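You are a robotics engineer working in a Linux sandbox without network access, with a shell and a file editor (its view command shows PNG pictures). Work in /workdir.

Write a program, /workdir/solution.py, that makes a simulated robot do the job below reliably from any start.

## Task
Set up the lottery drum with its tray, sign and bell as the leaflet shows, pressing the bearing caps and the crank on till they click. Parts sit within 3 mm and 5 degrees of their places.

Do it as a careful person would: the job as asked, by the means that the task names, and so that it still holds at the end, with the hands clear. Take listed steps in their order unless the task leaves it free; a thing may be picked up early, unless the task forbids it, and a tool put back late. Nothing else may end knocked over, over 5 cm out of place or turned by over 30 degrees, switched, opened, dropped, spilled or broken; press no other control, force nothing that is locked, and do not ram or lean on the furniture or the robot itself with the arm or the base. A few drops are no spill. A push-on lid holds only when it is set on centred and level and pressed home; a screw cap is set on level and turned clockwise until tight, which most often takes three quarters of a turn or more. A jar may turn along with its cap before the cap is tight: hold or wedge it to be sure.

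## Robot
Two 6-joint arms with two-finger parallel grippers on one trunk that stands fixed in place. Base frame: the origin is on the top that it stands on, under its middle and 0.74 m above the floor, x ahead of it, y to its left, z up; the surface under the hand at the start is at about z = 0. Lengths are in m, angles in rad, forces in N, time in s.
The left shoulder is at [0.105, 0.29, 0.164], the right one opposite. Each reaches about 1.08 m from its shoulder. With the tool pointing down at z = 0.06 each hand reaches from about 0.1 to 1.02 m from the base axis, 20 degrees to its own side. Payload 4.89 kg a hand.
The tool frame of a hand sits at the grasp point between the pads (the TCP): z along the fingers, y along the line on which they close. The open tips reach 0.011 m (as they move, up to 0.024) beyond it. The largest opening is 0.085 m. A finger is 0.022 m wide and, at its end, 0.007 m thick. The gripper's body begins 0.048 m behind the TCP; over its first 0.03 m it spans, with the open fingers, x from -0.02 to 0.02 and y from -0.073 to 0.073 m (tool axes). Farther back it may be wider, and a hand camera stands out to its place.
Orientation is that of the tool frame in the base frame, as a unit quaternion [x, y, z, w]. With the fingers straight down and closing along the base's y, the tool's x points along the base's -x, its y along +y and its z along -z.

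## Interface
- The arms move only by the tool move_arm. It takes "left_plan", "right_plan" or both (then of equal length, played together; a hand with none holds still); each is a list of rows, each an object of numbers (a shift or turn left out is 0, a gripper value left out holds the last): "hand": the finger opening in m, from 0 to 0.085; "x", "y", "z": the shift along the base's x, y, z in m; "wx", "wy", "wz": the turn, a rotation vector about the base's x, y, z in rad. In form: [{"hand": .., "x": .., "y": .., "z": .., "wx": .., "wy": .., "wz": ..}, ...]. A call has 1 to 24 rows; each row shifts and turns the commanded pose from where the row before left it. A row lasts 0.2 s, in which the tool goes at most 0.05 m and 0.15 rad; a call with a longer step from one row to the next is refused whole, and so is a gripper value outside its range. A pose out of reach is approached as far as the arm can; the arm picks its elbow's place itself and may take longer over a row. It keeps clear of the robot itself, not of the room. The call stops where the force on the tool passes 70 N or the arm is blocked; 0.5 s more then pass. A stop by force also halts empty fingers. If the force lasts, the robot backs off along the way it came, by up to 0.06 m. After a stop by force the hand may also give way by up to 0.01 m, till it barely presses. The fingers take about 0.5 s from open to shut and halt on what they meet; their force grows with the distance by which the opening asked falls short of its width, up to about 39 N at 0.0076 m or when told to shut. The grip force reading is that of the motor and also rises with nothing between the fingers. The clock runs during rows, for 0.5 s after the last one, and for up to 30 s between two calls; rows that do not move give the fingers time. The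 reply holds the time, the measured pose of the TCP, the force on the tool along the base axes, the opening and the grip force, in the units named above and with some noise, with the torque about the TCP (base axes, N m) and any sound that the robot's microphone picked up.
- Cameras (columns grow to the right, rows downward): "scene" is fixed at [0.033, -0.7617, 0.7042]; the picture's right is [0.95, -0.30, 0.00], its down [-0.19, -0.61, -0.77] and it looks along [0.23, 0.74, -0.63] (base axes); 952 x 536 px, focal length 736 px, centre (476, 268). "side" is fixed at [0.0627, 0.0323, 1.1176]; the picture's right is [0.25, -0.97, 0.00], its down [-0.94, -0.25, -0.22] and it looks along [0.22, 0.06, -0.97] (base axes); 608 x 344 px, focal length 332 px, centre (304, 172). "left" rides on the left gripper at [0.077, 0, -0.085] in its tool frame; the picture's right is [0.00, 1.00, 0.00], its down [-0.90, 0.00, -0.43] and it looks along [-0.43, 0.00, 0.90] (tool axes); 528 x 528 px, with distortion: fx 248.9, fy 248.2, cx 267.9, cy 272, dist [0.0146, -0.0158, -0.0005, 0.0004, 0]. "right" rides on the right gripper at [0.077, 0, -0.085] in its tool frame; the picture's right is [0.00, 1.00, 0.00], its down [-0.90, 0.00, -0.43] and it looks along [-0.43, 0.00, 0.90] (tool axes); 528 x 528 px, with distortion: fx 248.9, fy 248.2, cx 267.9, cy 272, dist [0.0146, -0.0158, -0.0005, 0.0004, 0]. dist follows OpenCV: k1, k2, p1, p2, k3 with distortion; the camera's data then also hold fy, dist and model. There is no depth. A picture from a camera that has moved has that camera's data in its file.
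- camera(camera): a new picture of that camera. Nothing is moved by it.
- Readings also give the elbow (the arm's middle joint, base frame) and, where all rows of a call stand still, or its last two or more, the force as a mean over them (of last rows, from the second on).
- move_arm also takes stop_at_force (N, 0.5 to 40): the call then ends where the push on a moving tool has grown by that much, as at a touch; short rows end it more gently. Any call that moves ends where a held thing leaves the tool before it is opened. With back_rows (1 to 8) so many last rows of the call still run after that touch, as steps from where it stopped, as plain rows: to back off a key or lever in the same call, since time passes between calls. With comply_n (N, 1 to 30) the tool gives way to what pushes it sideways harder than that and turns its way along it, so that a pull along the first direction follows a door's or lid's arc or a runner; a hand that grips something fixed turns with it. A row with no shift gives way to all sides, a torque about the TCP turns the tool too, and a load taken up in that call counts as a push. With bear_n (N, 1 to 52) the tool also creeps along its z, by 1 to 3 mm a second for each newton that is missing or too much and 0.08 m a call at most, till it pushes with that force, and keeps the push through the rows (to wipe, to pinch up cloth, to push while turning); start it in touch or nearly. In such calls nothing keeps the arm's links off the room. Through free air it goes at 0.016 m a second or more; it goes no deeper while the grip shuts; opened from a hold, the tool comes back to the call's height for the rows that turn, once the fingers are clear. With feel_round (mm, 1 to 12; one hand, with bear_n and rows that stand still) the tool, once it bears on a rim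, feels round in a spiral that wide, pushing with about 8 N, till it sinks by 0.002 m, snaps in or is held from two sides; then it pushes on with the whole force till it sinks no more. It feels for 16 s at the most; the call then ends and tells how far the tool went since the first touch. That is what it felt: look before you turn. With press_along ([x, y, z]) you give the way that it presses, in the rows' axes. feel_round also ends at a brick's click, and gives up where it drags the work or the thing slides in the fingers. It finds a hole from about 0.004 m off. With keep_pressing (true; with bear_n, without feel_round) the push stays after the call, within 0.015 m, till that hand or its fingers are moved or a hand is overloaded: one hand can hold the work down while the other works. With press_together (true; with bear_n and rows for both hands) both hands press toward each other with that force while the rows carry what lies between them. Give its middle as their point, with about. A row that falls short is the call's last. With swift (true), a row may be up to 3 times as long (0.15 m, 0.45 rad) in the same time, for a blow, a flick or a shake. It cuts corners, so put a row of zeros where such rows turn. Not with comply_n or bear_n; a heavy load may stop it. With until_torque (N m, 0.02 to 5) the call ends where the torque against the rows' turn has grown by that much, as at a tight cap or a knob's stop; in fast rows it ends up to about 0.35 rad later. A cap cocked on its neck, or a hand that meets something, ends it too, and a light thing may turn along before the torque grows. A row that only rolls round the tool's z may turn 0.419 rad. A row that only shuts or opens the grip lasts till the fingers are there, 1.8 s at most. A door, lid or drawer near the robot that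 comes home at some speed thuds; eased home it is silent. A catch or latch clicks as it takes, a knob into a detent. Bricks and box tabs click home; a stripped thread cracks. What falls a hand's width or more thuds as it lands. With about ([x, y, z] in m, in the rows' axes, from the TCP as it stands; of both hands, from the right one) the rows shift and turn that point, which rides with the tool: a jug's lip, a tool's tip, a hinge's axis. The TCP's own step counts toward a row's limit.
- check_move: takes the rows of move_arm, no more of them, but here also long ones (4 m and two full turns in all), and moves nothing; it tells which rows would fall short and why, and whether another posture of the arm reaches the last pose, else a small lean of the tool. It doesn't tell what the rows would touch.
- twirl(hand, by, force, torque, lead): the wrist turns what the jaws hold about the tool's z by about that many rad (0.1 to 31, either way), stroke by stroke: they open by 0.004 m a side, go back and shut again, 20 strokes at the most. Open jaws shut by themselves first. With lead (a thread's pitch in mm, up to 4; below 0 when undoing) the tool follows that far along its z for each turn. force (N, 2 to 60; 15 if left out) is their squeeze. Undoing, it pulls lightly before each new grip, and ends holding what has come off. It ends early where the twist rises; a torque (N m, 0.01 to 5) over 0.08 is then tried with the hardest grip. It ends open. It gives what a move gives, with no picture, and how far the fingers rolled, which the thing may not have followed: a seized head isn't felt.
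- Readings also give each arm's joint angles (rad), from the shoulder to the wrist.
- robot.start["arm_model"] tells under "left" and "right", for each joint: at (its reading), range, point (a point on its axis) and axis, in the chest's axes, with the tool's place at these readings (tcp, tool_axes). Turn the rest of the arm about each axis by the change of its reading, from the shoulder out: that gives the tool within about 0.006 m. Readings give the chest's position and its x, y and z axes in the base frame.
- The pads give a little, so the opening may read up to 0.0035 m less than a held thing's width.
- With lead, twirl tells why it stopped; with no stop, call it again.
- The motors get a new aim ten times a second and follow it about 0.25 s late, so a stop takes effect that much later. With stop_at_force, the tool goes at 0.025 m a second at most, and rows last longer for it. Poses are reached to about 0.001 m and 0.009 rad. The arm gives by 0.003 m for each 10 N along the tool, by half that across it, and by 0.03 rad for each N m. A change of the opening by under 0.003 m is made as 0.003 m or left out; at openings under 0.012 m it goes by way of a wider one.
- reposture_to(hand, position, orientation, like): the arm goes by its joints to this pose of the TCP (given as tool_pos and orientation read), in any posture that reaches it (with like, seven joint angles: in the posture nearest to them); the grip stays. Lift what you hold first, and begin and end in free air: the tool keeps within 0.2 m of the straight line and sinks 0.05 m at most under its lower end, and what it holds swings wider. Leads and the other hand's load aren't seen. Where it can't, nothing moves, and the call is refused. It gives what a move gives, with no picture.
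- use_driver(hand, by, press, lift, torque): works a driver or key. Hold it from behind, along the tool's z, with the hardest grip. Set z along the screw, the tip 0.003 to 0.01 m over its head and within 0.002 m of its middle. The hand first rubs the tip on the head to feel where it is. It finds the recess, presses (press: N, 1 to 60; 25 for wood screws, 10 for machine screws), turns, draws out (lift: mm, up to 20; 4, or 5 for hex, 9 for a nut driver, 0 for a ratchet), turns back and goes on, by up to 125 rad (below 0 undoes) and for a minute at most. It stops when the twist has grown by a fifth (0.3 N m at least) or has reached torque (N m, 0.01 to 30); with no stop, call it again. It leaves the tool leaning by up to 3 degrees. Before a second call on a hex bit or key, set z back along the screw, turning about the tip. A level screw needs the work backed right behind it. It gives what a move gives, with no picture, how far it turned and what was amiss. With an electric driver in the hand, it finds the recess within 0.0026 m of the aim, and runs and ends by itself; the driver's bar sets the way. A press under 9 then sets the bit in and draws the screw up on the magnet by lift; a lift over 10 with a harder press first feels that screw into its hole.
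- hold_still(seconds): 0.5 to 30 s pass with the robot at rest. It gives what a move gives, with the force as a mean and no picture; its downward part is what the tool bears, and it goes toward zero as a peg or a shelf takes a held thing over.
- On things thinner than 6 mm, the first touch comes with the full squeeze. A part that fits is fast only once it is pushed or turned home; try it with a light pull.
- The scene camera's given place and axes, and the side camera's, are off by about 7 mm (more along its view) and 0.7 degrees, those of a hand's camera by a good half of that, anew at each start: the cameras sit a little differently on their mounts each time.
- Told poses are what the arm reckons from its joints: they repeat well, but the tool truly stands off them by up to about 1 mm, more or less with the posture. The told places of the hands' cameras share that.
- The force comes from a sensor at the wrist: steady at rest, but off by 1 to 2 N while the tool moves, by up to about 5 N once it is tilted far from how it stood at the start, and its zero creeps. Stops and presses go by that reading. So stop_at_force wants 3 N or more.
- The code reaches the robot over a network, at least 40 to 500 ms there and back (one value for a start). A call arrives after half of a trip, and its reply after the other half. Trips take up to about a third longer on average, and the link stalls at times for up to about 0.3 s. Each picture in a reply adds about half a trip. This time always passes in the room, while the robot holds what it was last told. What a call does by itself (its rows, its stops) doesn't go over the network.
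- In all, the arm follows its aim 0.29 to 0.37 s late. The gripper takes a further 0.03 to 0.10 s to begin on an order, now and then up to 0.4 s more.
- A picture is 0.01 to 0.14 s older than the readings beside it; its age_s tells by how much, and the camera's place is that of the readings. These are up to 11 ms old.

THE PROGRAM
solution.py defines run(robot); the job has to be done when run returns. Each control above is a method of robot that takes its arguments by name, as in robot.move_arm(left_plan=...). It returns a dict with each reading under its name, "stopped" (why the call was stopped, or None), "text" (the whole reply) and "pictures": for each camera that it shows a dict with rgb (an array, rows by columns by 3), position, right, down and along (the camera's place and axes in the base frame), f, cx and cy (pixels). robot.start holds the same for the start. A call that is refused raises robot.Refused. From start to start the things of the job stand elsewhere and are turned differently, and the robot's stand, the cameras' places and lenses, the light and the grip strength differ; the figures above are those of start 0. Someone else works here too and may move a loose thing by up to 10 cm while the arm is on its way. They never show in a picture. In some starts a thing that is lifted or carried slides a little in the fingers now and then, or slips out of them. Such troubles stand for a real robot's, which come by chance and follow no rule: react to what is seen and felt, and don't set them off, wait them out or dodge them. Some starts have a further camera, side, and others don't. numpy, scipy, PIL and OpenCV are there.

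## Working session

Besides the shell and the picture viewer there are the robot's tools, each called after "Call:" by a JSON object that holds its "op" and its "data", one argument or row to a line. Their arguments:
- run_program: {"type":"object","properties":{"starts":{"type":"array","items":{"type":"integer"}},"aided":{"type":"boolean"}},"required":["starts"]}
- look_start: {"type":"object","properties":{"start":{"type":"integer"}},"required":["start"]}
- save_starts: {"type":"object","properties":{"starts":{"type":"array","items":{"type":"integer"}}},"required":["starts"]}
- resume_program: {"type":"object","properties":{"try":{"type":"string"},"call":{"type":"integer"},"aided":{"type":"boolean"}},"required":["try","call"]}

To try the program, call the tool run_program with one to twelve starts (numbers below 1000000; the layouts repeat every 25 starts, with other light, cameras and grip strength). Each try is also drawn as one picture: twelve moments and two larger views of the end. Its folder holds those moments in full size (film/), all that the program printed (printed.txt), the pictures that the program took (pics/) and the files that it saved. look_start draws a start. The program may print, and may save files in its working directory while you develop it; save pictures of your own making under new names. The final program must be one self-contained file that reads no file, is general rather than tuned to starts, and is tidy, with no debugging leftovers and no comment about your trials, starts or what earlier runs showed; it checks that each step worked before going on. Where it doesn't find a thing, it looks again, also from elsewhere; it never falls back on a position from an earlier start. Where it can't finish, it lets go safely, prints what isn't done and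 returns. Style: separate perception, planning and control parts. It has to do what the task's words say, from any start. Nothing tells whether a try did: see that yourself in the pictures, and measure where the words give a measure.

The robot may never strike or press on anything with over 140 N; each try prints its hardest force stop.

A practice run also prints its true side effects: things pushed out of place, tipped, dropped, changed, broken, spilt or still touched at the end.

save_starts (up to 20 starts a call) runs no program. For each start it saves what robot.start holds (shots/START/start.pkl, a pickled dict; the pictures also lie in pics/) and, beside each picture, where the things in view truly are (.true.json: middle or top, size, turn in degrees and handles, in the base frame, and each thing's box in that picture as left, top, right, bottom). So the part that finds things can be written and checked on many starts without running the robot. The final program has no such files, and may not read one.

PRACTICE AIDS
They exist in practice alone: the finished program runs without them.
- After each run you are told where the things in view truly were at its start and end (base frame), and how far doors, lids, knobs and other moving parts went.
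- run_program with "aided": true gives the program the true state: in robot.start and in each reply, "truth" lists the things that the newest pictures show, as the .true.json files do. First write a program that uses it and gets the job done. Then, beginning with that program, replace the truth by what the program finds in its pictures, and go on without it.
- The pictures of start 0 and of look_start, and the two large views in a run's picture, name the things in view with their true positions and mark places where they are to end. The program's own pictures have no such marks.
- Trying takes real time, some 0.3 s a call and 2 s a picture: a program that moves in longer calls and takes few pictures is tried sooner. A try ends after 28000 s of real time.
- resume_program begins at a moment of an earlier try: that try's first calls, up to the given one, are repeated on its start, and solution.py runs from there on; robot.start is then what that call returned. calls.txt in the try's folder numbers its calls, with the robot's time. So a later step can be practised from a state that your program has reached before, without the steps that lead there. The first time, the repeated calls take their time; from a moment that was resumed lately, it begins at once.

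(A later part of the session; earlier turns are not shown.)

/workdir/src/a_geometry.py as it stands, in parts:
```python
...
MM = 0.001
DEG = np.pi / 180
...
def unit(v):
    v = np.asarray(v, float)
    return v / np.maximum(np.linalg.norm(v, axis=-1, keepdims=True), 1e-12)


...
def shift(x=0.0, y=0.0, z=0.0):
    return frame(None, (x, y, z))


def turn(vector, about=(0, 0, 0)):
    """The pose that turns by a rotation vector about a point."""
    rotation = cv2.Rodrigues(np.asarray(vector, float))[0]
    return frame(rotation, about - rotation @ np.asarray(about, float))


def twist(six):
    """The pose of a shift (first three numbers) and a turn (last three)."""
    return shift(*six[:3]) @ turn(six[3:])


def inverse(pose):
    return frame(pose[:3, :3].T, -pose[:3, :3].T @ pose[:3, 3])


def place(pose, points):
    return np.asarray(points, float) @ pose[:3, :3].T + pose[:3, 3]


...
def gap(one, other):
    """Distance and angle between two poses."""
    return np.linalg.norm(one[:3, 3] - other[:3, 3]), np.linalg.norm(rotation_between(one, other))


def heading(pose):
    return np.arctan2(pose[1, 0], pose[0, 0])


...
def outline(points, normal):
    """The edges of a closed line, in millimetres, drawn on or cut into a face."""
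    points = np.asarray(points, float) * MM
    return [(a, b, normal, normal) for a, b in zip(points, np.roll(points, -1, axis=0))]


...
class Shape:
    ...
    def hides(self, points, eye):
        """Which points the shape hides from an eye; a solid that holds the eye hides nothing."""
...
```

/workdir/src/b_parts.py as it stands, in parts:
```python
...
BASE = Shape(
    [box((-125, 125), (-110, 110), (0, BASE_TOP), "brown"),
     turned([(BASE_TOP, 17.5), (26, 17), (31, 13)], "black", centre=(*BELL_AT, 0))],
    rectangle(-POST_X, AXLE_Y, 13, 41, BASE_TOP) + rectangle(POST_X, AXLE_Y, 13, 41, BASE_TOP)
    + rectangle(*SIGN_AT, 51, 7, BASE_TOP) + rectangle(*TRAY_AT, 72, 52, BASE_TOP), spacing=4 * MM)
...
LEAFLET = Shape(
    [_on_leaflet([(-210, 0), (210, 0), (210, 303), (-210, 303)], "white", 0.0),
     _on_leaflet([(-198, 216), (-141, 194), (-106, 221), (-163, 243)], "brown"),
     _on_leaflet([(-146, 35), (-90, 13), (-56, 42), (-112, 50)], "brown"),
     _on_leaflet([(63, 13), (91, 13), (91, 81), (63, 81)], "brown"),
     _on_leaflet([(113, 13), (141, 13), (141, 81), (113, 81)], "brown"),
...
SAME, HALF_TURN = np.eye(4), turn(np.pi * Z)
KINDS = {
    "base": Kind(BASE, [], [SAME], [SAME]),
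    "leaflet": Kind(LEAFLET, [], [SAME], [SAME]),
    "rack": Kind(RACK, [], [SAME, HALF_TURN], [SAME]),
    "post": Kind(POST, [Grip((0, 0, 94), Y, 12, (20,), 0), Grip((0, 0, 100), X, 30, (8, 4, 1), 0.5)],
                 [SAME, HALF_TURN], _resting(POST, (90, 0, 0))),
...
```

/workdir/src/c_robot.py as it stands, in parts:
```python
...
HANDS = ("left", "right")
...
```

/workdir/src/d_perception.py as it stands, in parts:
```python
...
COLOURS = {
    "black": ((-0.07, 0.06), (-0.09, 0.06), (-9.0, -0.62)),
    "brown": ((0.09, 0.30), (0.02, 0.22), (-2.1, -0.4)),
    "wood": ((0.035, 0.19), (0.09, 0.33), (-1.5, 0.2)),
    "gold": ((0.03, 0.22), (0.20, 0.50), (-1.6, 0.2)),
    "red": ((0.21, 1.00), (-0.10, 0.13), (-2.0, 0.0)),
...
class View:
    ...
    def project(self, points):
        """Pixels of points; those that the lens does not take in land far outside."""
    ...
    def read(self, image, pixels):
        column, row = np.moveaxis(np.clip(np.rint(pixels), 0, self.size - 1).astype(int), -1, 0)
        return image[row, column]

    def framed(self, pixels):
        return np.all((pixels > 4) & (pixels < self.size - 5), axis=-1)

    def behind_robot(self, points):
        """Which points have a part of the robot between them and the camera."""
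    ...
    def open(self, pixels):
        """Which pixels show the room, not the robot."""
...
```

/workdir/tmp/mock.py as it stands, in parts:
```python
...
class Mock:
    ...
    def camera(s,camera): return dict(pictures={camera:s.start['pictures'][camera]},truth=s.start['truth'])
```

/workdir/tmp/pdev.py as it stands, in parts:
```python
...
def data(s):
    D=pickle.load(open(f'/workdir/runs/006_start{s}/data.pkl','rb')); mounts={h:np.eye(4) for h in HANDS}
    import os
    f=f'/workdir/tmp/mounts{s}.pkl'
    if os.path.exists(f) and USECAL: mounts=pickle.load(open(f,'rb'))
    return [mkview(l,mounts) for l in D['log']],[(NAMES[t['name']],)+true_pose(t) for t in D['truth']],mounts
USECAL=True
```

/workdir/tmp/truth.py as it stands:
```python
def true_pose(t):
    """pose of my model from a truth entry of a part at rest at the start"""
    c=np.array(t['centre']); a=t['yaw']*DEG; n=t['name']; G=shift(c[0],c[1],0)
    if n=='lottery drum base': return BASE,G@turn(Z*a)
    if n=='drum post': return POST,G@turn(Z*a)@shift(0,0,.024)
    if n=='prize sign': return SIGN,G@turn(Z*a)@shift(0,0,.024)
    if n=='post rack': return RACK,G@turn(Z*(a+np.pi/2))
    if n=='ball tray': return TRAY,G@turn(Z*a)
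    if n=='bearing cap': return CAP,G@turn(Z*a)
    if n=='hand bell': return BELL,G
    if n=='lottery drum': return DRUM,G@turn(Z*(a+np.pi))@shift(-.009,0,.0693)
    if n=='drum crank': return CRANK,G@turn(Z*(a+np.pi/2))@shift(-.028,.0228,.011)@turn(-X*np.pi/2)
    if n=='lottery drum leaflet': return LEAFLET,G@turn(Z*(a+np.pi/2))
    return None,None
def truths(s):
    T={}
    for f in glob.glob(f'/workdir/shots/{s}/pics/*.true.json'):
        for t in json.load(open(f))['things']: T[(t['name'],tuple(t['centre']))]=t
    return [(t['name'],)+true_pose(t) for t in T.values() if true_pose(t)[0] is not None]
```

View /workdir/tmp/a.png

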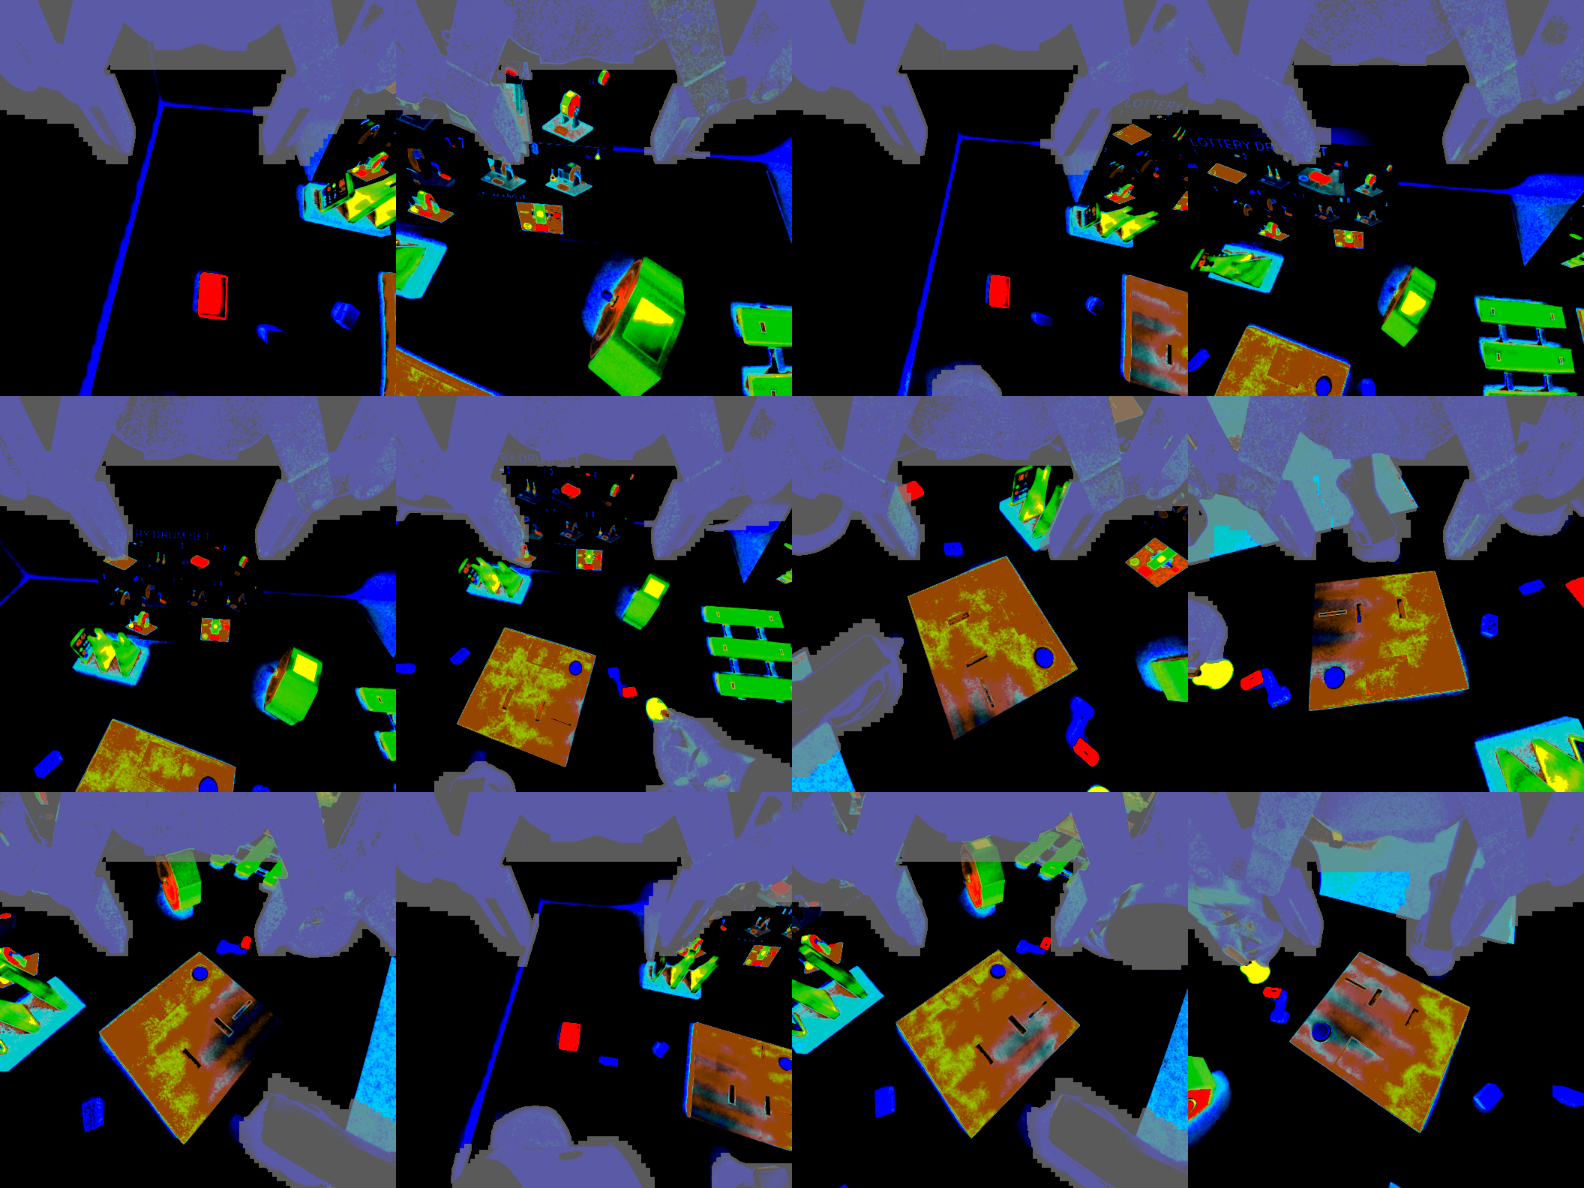

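```bash
cd /workdir && cat >> src/d_perception.py <<'EOF'


def _behind(view, points, others):
    """Which points have one of some things, given as shapes and poses, between them and the camera."""
    hidden = np.zeros(len(points), bool)
    for shape, pose in others:
        into = inverse(pose)
        hidden |= shape.hides(place(into, points), place(into, view.eye))
    return hidden


def _edges_in(view, shape, pose):
    """The shape's edge points that face the camera: their indices, pixels, outward directions, and which are outline."""
    sights = unit(place(inverse(pose), view.eye) - shape.edge_points)
    front = [(normals * sights).sum(axis=1) > 0.0 for normals in shape.edge_faces]
    rim = front[0] != front[1]
    picked = np.flatnonzero(rim | (front[0] & ~shape.edge_rounded))
    local = shape.edge_points[picked]
    outward = shape.edge_faces[0][picked] + shape.edge_faces[1][picked]
    pixels, along, out = view.project(place(pose, local + MM * np.array([0 * local, shape.edge_ways[picked], outward])))
    across = unit(along - pixels)[:, ::-1] * (1, -1)
    across *= np.where((across * (out - pixels)).sum(axis=1) < 0, -1, 1)[:, None]
    return picked, pixels, across, rim[picked]


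class Edges:
    """The edge points of a shape that a view shows, each with the steps in brightness found across it."""

    def __init__(self, view, shape, pose, others, reach, held=False):
        picked, pixels, across, rim = _edges_in(view, shape, pose)
        points = place(pose, shape.edge_points[picked])
        seen = view.framed(pixels) & ~shape.hides(shape.edge_points[picked], place(inverse(pose), view.eye))
        picked, pixels, across, rim, points = (a[seen] for a in (picked, pixels, across, rim, points))
        side = (across @ view.pose[:3, :2].T) * np.linalg.norm(points - view.eye, axis=1)[:, None] * 2.5 / view.focal[0]
        beside = np.vstack([points - side, points + side])
        hidden = _behind(view, beside, others) | (view.behind_robot(beside) if held else ~view.open(view.project(beside)))
        seen = ~hidden.reshape(2, -1).any(axis=0)
        picked, pixels, across, rim = (a[seen] for a in (picked, pixels, across, rim))

        offsets = pixels[None] - pixels[:, None]
        apart = np.abs(np.einsum("ijk,ik->ij", offsets, across))
        aside = np.abs(np.einsum("ijk,ik->ij", offsets, across[:, ::-1] * (1, -1)))
        crowded = (apart > 0.7) & (apart < 3.0) & (aside < 4) & (np.abs(across @ across.T) > 0.93)
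        kept = rim | ~(crowded & rim).any(axis=1)
        self.view, self.local, self.groups = view, shape.edge_points[picked[kept]], shape.edge_colours[picked[kept]]
        self.pixels, self.across, self.rim = pixels[kept], across[kept], rim[kept]
        self.weights = np.where(self.rim, 1.0, 0.6) * np.where((crowded & kept).any(axis=1)[kept], 0.3, 1.0)
        self.steps, self.strengths = self._scan(reach) if kept.any() else np.zeros((2, 0, 3))

    def _scan(self, reach):
        """The three strongest steps across each edge point: how far out they lie and how strong they are."""
        places = np.arange(-reach - 1.5, reach + 1.6, 0.5)
        lines = self.pixels[:, None] + places[:, None] * self.across[:, None]
        profile = 0
        for aside in (-1.5, -0.5, 0.5, 1.5):
            spots = (lines + aside * (self.across[:, ::-1] * (1, -1))[:, None]).astype(np.float32)
            profile = profile + cv2.remap(self.view.light, spots[..., 0], spots[..., 1], cv2.INTER_CUBIC) / 4
        slope = np.linalg.norm(profile[:, 4:] - profile[:, :-4], axis=2)
        level = np.linalg.norm(profile[:, 4:] + profile[:, :-4], axis=2)[:, 1:-1] + 0.03
        before, here, after = slope[:, :-2], slope[:, 1:-1], slope[:, 2:]
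        strength = np.where((here > before) & (here >= after), here / level, 0.0)
        spot = places[3:-3] + 0.25 * (before - after) / np.minimum(before - 2 * here + after, -1e-9)
        best = np.argsort(-strength, axis=1)[:, :3]
        return np.take_along_axis(spot, best, axis=1), np.take_along_axis(strength, best, axis=1)

    def match(self, pose, spread):
        """For the shape at a pose: how far each point is from its likeliest step, and how well that fits."""
        moved = ((self.view.project(place(pose, self.local)) - self.pixels) * self.across).sum(axis=1)
        misses = self.steps - moved[:, None]
        fits = np.clip((self.strengths - 0.03) / 0.17, 0, 1) / (1 + (misses / spread) ** 2) ** 2
        best, rows = fits.argmax(axis=1), np.arange(len(fits))
        return misses[rows, best], fits[rows, best]

    def slopes(self, pose, axes):
        """How each point moves across its edge with a shift and turn in some axes."""
        points = place(pose, self.local)
        here = self.view.project(points)
        gradient = np.stack([((self.view.project(points + 1e-5 * way) - here) * self.across).sum(axis=1) / 1e-5
                             for way in axes[:3, :3].T], axis=1)
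        return np.c_[gradient, np.cross(place(inverse(axes), points), gradient)]


LYING = np.array([15 * MM, 15 * MM, 0.5 * MM, 0.1 * DEG, 0.1 * DEG, 12 * DEG])
MOUNT_SPREAD = np.array([4 * MM] * 3 + [0.5 * DEG] * 3)


def fit(shape, pose, views, others=(), spread=LYING, axes=None, reaches=(7, 4, 2.5), held=False, calibrate=False):
    """Moves a shape's pose, within the spread of a shift and turn in some axes, until its edges lie on the pictures'.

    With calibrate, the mount of the views' camera is corrected as well.
    """
    axes = shift(*place(pose, shape.centre)) if axes is None else axes
    count = 12 if calibrate else 6
    prior = np.diag(1 / np.r_[spread, MOUNT_SPREAD][:count] ** 2)
    state, start = np.zeros(count), pose
    for reach in reaches:
        sets = [edges for view in views for edges in [Edges(view, shape, pose, others, reach, held)] if len(edges.local) > 3]
        for width in np.array([0.6, 0.45, 0.35, 0.3]) * reach:
            matrix, vector = prior.copy(), -prior @ state
            for edges in sets:
                misses, fits = edges.match(pose, width)
                slopes = edges.slopes(pose, axes)
                if calibrate:
                    slopes = np.c_[slopes, -edges.slopes(pose, edges.view.pose)]
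                weights = fits * edges.weights * min(1.0, 60 / len(fits)) / (0.5 * width) ** 2
                matrix += slopes.T @ (slopes * weights[:, None])
                vector += slopes.T @ (misses * weights)
            step = np.linalg.solve(matrix, vector)
            state += step
            pose = axes @ twist(state[:6]) @ inverse(axes) @ start
            if calibrate:
                views[0].mount[:] = views[0].mount @ twist(step[6:])
    return pose


def _mean_of_groups(values, groups):
    """A mean in which each group of points counts about the same, and how much there was to go by."""
    parts = [(values[groups == name].mean(), min((groups == name).sum() / 12, 1.0)) for name in set(groups)]
    weight = sum(share for _, share in parts)
    return sum(value * share for value, share in parts) / max(weight, 1e-9), weight


def likeness(shape, pose, views, others=(), held=False):
    """How well pictures show a shape at a pose, from 0 to 1, and the largest share of it that one of them takes in."""
    scores, weights, largest = [], [], 0.0
    for view in views:
        eye = place(inverse(pose), view.eye)
        facing = (shape.skin_normals * unit(eye - shape.skin)).sum(axis=1) > 0.25
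        facing &= np.isin(shape.skin_colours, list(COLOURS))
        facing[facing] = ~shape.hides(shape.skin[facing] + 0.1 * MM * shape.skin_normals[facing], eye)
        points, names = place(pose, shape.skin[facing]), shape.skin_colours[facing]
        pixels = view.project(points)
        seen = (view.framed(pixels) & ~view.behind_robot(points)) if held else view.open(pixels)
        seen[seen] = ~_behind(view, points[seen], others)
        edges = Edges(view, shape, pose, others, 2.5, held) if seen.sum() > 4 else None
        if edges is None or len(edges.local) < 5:
            continue
        matches = np.zeros(len(points))
        for name in set(names):
            matches[names == name] = view.read(view.colour(name), pixels[names == name])
        colour, _ = _mean_of_groups(matches[seen], names[seen])
        counted = edges.rim | (edges.groups == "")
        support, _ = _mean_of_groups(edges.match(pose, 2.0)[1][counted], edges.groups[counted])
        scores.append(np.sqrt((0.1 + 0.9 * colour) * support ** 1.5))
        weights.append(seen.mean() ** 2 / np.linalg.norm(eye - shape.centre))
        largest = max(largest, seen.mean())
    return (np.average(scores, weights=weights) if scores else 0.0), largest
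EOF
cat > tmp/t10.py <<'EOF'
exec(open('/workdir/tmp/pdev.py').read()); USECAL=False
def err(P,T): D=inverse(T)@P; return np.r_[D[:3,3]*1000,Rotation.from_matrix(D[:3,:3]).as_rotvec()/DEG]
for s in range(25,37):
    V,T,M=data(s); B=[t[2] for t in T if t[0]=='base'][0]; others=[(t[1],t[2]) for t in T if t[0]!='base']; out=[]
    for h in HANDS:
        vs=[v for v in V if v.hand==h and v.tag=='cal']
        if not vs: continue
        t=time.time(); P=fit(BASE,B,vs,others,reaches=(10,6,3,2.5),calibrate=True); t=time.time()-t
        print(s,h,'mount',err(M[h],SAME),'base',err(P,B),np.round(likeness(BASE,P,vs,others),2),'single',[float(np.round(gap(fit(BASE,P,[v],others,reaches=(3,2.5)),P)[0]*1000,1)) for v in V if v.hand==h and likeness(BASE,P,[v],others)[1]>0.6],round(t,1))
    pickle.dump(M,open(f'tmp/mounts{s}.pkl','wb'))
EOF
python tmp/t10.py
```

```text
25 left mount [ 2.1  -2.42 -0.2  -0.07 -0.01 -0.07] base [-0.27 -0.7   0.01  0.01 -0.01  0.29] [0.77 1.  ] single [2.4, 1.5, 0.4, 0.1, 0.2] 0.3
25 right mount [-3.46  3.27 -3.31 -0.01  0.34  0.24] base [ 0.02 -0.01 -0.08  0.06  0.02 -0.25] [0.78 1.  ] single [1.1, 0.5, 0.9, 1.6, 0.2, 0.2, 0.2, 1.3] 0.3
26 left mount [3.26 0.25 9.72 0.45 0.13 0.05] base [-0.39 -0.13  0.13 -0.04  0.02 -0.01] [0.76 1.  ] single [1.5, 1.6, 0.1, 0.3, 0.2] 0.3
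26 right mount [ 2.55 -1.86 -2.28  0.25  0.12  0.02] base [-0.19 -0.23 -0.03 -0.08 -0.05  0.43] [0.8 1. ] single [0.6, 1.0, 1.2, 1.5, 0.1, 0.1, 0.2] 0.3
27 left mount [ 2.89 -3.37 -6.19 -0.   -0.35 -0.22] base [-1.1   0.68 -0.07  0.05  0.06  0.19] [0.79 1.  ] single [2.2, 1.4, 0.2, 0.3, 0.2] 0.3
27 right mount [-2.2   1.94  0.92 -0.03  0.17  0.12] base [-1.    0.33  0.02  0.04  0.1   0.59] [0.78 1.  ] single [0.3, 0.5, 0.7, 0.7, 0.2, 0.3, 0.3] 0.3
28 left mount [ 0.38  1.58 -1.51  0.15 -0.18 -0.08] base [-0.53  0.36 -0.03 -0.05  0.03 -0.58] [0.8 1. ] single [0.9, 0.4, 0.3, 0.1] 0.3
28 right mount [-0.33 -2.14  1.52  0.31 -0.1  -0.09] base [-0.72 -0.68  0.04 -0.09  0.09 -0.05] [0.74 1.  ] single [1.2, 1.6, 1.0, 0.1, 0.3, 0.3] 0.3
29 left mount [-0.27  2.95  8.74  0.01  0.07 -0.01] base [ 0.51  0.38  0.11  0.03 -0.03  0.14] [0.78 1.  ] single [0.3, 0.7, 0.4, 0.3, 0.3] 0.4
29 right mount [-0.22 -2.19 -5.53 -0.43  0.07  0.06] base [ 1.21 -0.26 -0.07  0.04  0.    0.08] [0.78 1.  ] single [0.7, 0.6, 0.4, 0.9, 0.1, 0.2, 0.0, 1.9] 0.3
30 left mount [0.46 2.27 5.48 0.05 0.01 0.01] base [0.2  0.16 0.06 0.04 0.02 0.55] [0.73 1.  ] single [0.5, 0.3, 0.4, 0.1] 0.3
30 right mount [-3.19 -3.14 -5.75 -0.27  0.09  0.13] base [ 0.13  0.53 -0.06  0.08  0.01  0.16] [0.77 1.  ] single [1.0, 0.7, 1.9, 2.2, 0.2, 0.1, 0.1, 1.3] 0.3
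31 left mount [ 3.5   0.3   2.84 -0.22  0.31  0.07] base [-0.48  0.11  0.04 -0.03  0.09 -0.54] [0.72 1.  ] single [1.7, 0.1, 0.2, 0.1] 0.4
31 right mount [ 1.15 -0.33  0.08  0.    0.27  0.13] base [-0.8   1.15  0.01 -0.02  0.16 -0.19] [0.72 1.  ] single [1.2, 1.3, 0.3, 0.3, 0.2] 0.4
32 left mount [ 4.7  -1.43  0.51 -0.01  0.14 -0.11] base [-0.12 -0.08  0.02  0.03  0.06  0.21] [0.81 1.  ] single [0.5, 0.4, 0.3, 0.2] 0.4
32 right mount [-0.37 -4.31 -5.31  0.14  0.26  0.11] base [-0.11 -0.5  -0.05  0.06  0.06  0.3 ] [0.73 1.  ] single [1.9, 2.1, 0.1, 0.1, 0.1] 0.4
33 left mount [-2.47 -0.46  2.57 -0.08 -0.12  0.01] base [0.24 0.82 0.04 0.03 0.05 0.42] [0.71 1.  ] single [1.9, 0.9, 0.2, 0.2, 0.1] 0.4
33 right mount [ 3.82 -2.03 -9.14 -0.32  0.15 -0.03] base [ 0.63  0.22 -0.12  0.03  0.05  0.61] [0.66 1.  ] single [0.8, 1.1, 1.8, 1.7, 0.3, 0.1, 0.4] 0.3
34 left mount [ 1.53 -3.77 -1.32 -0.2   0.01  0.01] base [ 0.51  0.54  0.    0.02 -0.03 -0.78] [0.78 1.  ] single [4.6, 0.2, 0.2, 0.1] 0.3
34 right mount [-1.04  0.8  -1.98 -0.05 -0.28 -0.02] base [ 0.81  0.03 -0.04 -0.04 -0.06  0.07] [0.78 1.  ] single [1.3, 0.1, 0.1, 0.1] 0.3
35 right mount [-1.11 -3.66 -2.41 -0.27 -0.22  0.03] base [ 0.16 -0.16  0.01  0.04 -0.04 -0.24] [0.77 1.  ] single [1.1, 1.2, 0.3, 0.2, 0.3] 0.3
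36 left mount [-2.68 -1.99 -0.12  0.08  0.28  0.18] base [-0.17 -0.51  0.01 -0.01 -0.01 -0.7 ] [0.75 1.  ] single [2.1, 1.9, 0.1, 0.3, 0.3] 0.4
36 right mount [-0.06 -3.4   0.59 -0.14  0.22  0.01] base [-0.43 -0.1   0.02 -0.03  0.06 -0.35] [0.75 1.  ] single [0.3, 0.3, 0.2, 0.9, 0.2, 0.3, 0.4] 0.3
```

```bash
cd /workdir && cat >> src/d_perception.py <<'EOF'


def _seeds(shape, rest, views, middle, reach, floor, others, count):
    """Places near a middle where the pictures show much of a shape's colours."""
    step = max(6 * MM, shape.radius / 6)
    xs, ys = (np.arange(middle[k] - reach[k], middle[k] + reach[k], step) for k in (0, 1))
    grid = np.stack(np.meshgrid(xs, ys, indexing="ij"), axis=-1).reshape(-1, 2)
    points = np.c_[grid, floor(grid) + place(rest, shape.centre)[2]]
    size, total, weight = 0.45 * shape.radius / step, 0.0, 0.15
    for view in views:
        pixels = view.project(points)
        found = np.max([view.read(view.colour(name), pixels) for name in set(shape.skin_colours) & set(COLOURS)], axis=0)
        seen = view.open(pixels)
        seen[seen & (found > 0.1)] = ~_behind(view, points[seen & (found > 0.1)], others)
        total, weight = total + found * seen, weight + seen
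    evidence = (total / weight).reshape(len(xs), len(ys))
    evidence = cv2.GaussianBlur(evidence, (0, 0), size) - 0.7 * cv2.GaussianBlur(evidence, (0, 0), 3 * size)
    peaks = (evidence == cv2.dilate(evidence, np.ones((5, 5)))) & (evidence > 0.03)
    return grid[peaks.ravel()][np.argsort(-evidence[peaks])[:count]]


def _contrasts(shape, pose, views, shifts):
    """For a pose under each of some shifts: how much more the shape's colours lie within its outline than around it."""
    total, weight = np.zeros(len(shifts)), 0.25
    for view in views:
        facing = np.flatnonzero((shape.skin_normals * unit(place(inverse(pose), view.eye) - shape.skin)).sum(axis=1) > 0.3)
        facing = facing[::max(1, len(facing) // 150)]
        picked, pixels, across, rim = _edges_in(view, shape, pose)
        rim = np.flatnonzero(rim)[::max(1, rim.sum() // 70)]
        centre = view.project(place(pose, shape.centre) + shifts)
        moves = (centre - view.project(place(pose, shape.centre)))[:, None]
        margin = max(2.5, 0.12 * shape.radius * view.focal[0] / np.linalg.norm(place(pose, shape.centre) - view.eye))
        means = []
        for spots, names in ((view.project(place(pose, shape.skin[facing])), shape.skin_colours[facing]),
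                             (pixels[rim] + margin * across[rim], shape.edge_colours[picked[rim]])):
            spots, found, counted = spots + moves, 0.0, 1e-6
            seen = view.open(spots)
            for name in set(names) & set(COLOURS):
                own = names == name
                share = 1 / np.sqrt(own.sum())
                found = found + share * (view.read(view.colour(name), spots[:, own]) * seen[:, own]).sum(axis=1)
                counted = counted + share * seen[:, own].sum(axis=1)
            means.append((found / counted, seen.mean(axis=1) if len(names) else 0.0))
        total += (means[0][0] - 0.8 * means[1][0]) * means[0][1] ** 2
        weight += means[0][1] ** 2
    return total / weight


def _best_views(views, shape, point, count):
    """The views that take in most of a shape at a point, from nearest."""
    around = point + 0.6 * shape.radius * np.vstack([np.zeros(3), X, -X, Y, -Y])
    worth = [view.open(view.project(around)).mean() ** 3 / np.linalg.norm(view.eye - point) for view in views]
    return [views[k] for k in np.argsort(worth)[::-1][:count] if worth[k] > 0.1]


def search(shape, rests, turns, views, middle, reach, others=(), floor=lambda points: 0 * points[..., 0], seeds=8):
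    """Likely poses of a shape that rests within reach of a middle, best first, each with its likeness."""
    step = max(3 * MM, shape.radius / 9)
    shifts = step * np.array([(i, j, 0) for i in range(-4, 5) for j in range(-4, 5)])
    guesses = []
    for seed in _seeds(shape, rests[0], views, middle, reach, floor, others, seeds):
        origin = shift(*seed, floor(seed))
        near = _best_views(views, shape, place(origin @ rests[0], shape.centre), 3)
        for rest, angle in itertools.product(rests, turns) if near else []:
            pose = origin @ turn(angle * Z) @ rest
            contrasts = _contrasts(shape, pose, near, shifts)
            guesses.append((contrasts.max(), shift(*shifts[contrasts.argmax()]) @ pose))
    guesses.sort(key=lambda guess: -guess[0])
    tried, found = [], []
    for contrast, pose in guesses:
        if contrast < max(0.12, 0.4 * guesses[0][0]) or len(tried) >= seeds + 2:
            break
        close = [old for old in tried if np.linalg.norm(place(old, shape.centre) - place(pose, shape.centre)) < shape.radius]
        if len(close) >= 4 or any(gap(old, pose)[1] < 25 * DEG for old in close):
            continue
        tried.append(pose)
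        near = _best_views(views, shape, place(pose, shape.centre), 4)
        pixels = shape.radius * near[0].focal[0] / np.linalg.norm(near[0].eye - pose[:3, 3]) if near else 0
        pose = fit(shape, pose, near, others, reaches=(np.clip(0.2 * pixels, 4, 12), 4, 2.5))
        found.append((likeness(shape, pose, near, others)[0], pose))
    return sorted(found, key=lambda item: -item[0])


def left_wall(views):
    """The plane over the table's left edge, found as a long line where the top ends in a dark gap; or None."""
    best = 0.12, None
    along, out = np.arange(-0.3, 0.3, 0.015), np.arange(0.42, 1.0, 0.003)
    for angle in np.arange(-22, 22, 0.5) * DEG:
        axes = shift(0.35) @ turn(angle * Z)
        points = place(axes, along[:, None, None] * X + out[:, None] * Y)
        total, count = 0.0, 0.0
        for view in views:
            pixels = view.project(points)
            level, seen = view.read(view.tones[..., 2], pixels), view.open(pixels)
            seen = seen[:, :-4] & seen[:, 4:]
            total = total + (np.clip(level[:, :-4] - level[:, 4:], -0.1, 0.4) * seen).sum(axis=0)
            count = count + seen.sum(axis=0)
        steps = total / np.maximum(count, len(along) / 2)
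        if steps.max() > best[0]:
            best = steps.max(), np.r_[-axes[:3, 1], axes[:3, 1] @ axes[:3, 3] + out[steps.argmax() + 2]]
    return best[1]
EOF
cat > tmp/t11.py <<'EOF'
exec(open('/workdir/tmp/pdev.py').read()); USECAL=False
def err(P,T,k):
    if k=='bell': return np.r_[(P[:2,3]-T[:2,3])*1000,0]
    E=[inverse(T@t)@P for t in KINDS[k].twins]; D=min(E,key=lambda D:gap(D,SAME)[1]); return np.r_[np.linalg.norm(D[:3,3])*1000,gap(D,SAME)[1]/DEG]
for s in map(int,sys.argv[1:]):
    V,T,M=data(s); first=[v for v in V if v.tag in('start','risen','ahead')]
    t=time.time(); w=left_wall([v for v in first if v.hand=='left']); L=[t[2] for t in T if t[0]=='leaflet'][0]
    print(s,'wall',round(w@np.r_[L[:3,3],1]*1000),round((np.arctan2(w[0],-w[1])-heading(L))/DEG,1),round(time.time()-t,1))
    others=[]
    for k,shape,turns in(('leaflet',LEAFLET,np.arange(-20,21,5)*DEG),('base',BASE,np.arange(0,360,15)*DEG)):
        t=time.time(); vs=first if k=='leaflet' else [v for v in V if v.tag in('start','risen','ahead','over')]
        F=search(shape,[SAME],turns,vs,(0.6,0.05) if k=='leaflet' else (0.3,0.05),(0.15,0.35) if k=='leaflet' else (0.25,0.5),others)
        print('   ',k,[(round(float(f[0]),2),*map(float,np.round(err(f[1],[t[2] for t in T if t[0]==k][0],k),1))) for f in F[:4]],round(time.time()-t,1))
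        others.append((shape,[t[2] for t in T if t[0]==k][0]))
EOF
python tmp/t11.py 25 26 27 28 29 30 31 32 33 34 35 36
```

```text
25 wall 564 -0.5 0.4
    leaflet [(0.2, 297.7, 1.9)] 0.4
    base [(0.63, 1.7, 0.1), (0.3, 2.2, 179.5), (0.21, 3.0, 80.4), (0.18, 13.0, 82.9)] 1.3
26 wall 605 0.5 0.3
    leaflet [(0.23, 24.7, 2.5), (0.08, 274.1, 6.8)] 0.6
    base [(0.58, 5.9, 0.5), (0.26, 6.0, 179.5), (0.21, 14.8, 90.5), (0.16, 4.1, 100.3)] 1.2
27 wall 644 -0.0 0.3
    leaflet [(0.23, 215.2, 0.1), (0.16, 231.9, 10.2), (0.09, 290.6, 19.6)] 0.7
    base [(0.66, 3.0, 0.6), (0.3, 3.0, 179.4), (0.18, 27.6, 89.5), (0.14, 17.9, 90.5)] 1.2
28 wall 568 -0.5 0.3
    leaflet [(0.61, 8.5, 0.7), (0.14, 175.6, 26.9)] 0.6
    base [(0.71, 5.3, 0.2), (0.29, 5.6, 179.8), (0.16, 6.1, 79.2), (0.14, 5.8, 81.5)] 1.3
29 wall 613 5.0 0.3
    leaflet [(0.14, 248.6, 13.5), (0.1, 232.3, 26.5)] 0.6
    base [(0.66, 3.2, 0.0), (0.3, 3.1, 179.9), (0.18, 14.1, 95.1), (0.15, 13.1, 84.9)] 1.3
30 wall 602 -0.0 0.3
    leaflet [(0.17, 217.7, 6.6), (0.11, 277.2, 28.4)] 0.5
    base [(0.59, 4.8, 0.3), (0.26, 4.9, 179.7), (0.2, 775.1, 90.9), (0.16, 770.9, 86.1)] 1.5
31 wall 525 -6.5 0.3
    leaflet [(0.63, 5.6, 0.5), (0.12, 264.9, 0.8)] 0.6
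    base [(0.65, 6.1, 0.1), (0.34, 6.0, 179.9), (0.19, 15.7, 78.1), (0.17, 14.5, 101.3)] 1.3
32 wall 580 0.5 0.3
    leaflet [(0.12, 355.3, 16.4)] 0.4
    base [(0.7, 7.2, 0.3), (0.29, 5.5, 179.7), (0.2, 3.3, 81.8), (0.18, 5.1, 81.2)] 1.0
33 wall 641 0.5 0.3
    leaflet [(0.21, 207.2, 0.4), (0.12, 276.4, 12.8)] 0.6
    base [(0.58, 8.0, 0.5), (0.26, 7.9, 179.5), (0.15, 13.9, 81.3), (0.14, 10.5, 100.1)] 1.3
34 wall 596 -0.5 0.3
    leaflet [(0.1, 107.2, 15.6), (0.07, 342.7, 2.4)] 0.5
    base [(0.76, 2.7, 0.2), (0.29, 2.7, 179.8), (0.24, 23.9, 90.0), (0.22, 18.8, 90.3)] 1.0
35 wall 656 1.5 0.2
    leaflet [(0.23, 332.6, 16.8), (0.18, 214.1, 27.3), (0.17, 47.1, 8.1), (0.16, 245.8, 3.3)] 0.5
    base [(0.69, 3.9, 0.1), (0.32, 4.0, 180.0), (0.18, 3.1, 24.2), (0.17, 15.1, 86.7)] 0.7
36 wall 635 -0.5 0.2
    leaflet [(0.69, 4.3, 0.6), (0.13, 301.2, 7.0)] 0.5
    base [(0.76, 2.6, 0.5), (0.34, 2.5, 179.6), (0.23, 18.8, 90.5), (0.21, 15.8, 89.6)] 0.9
```

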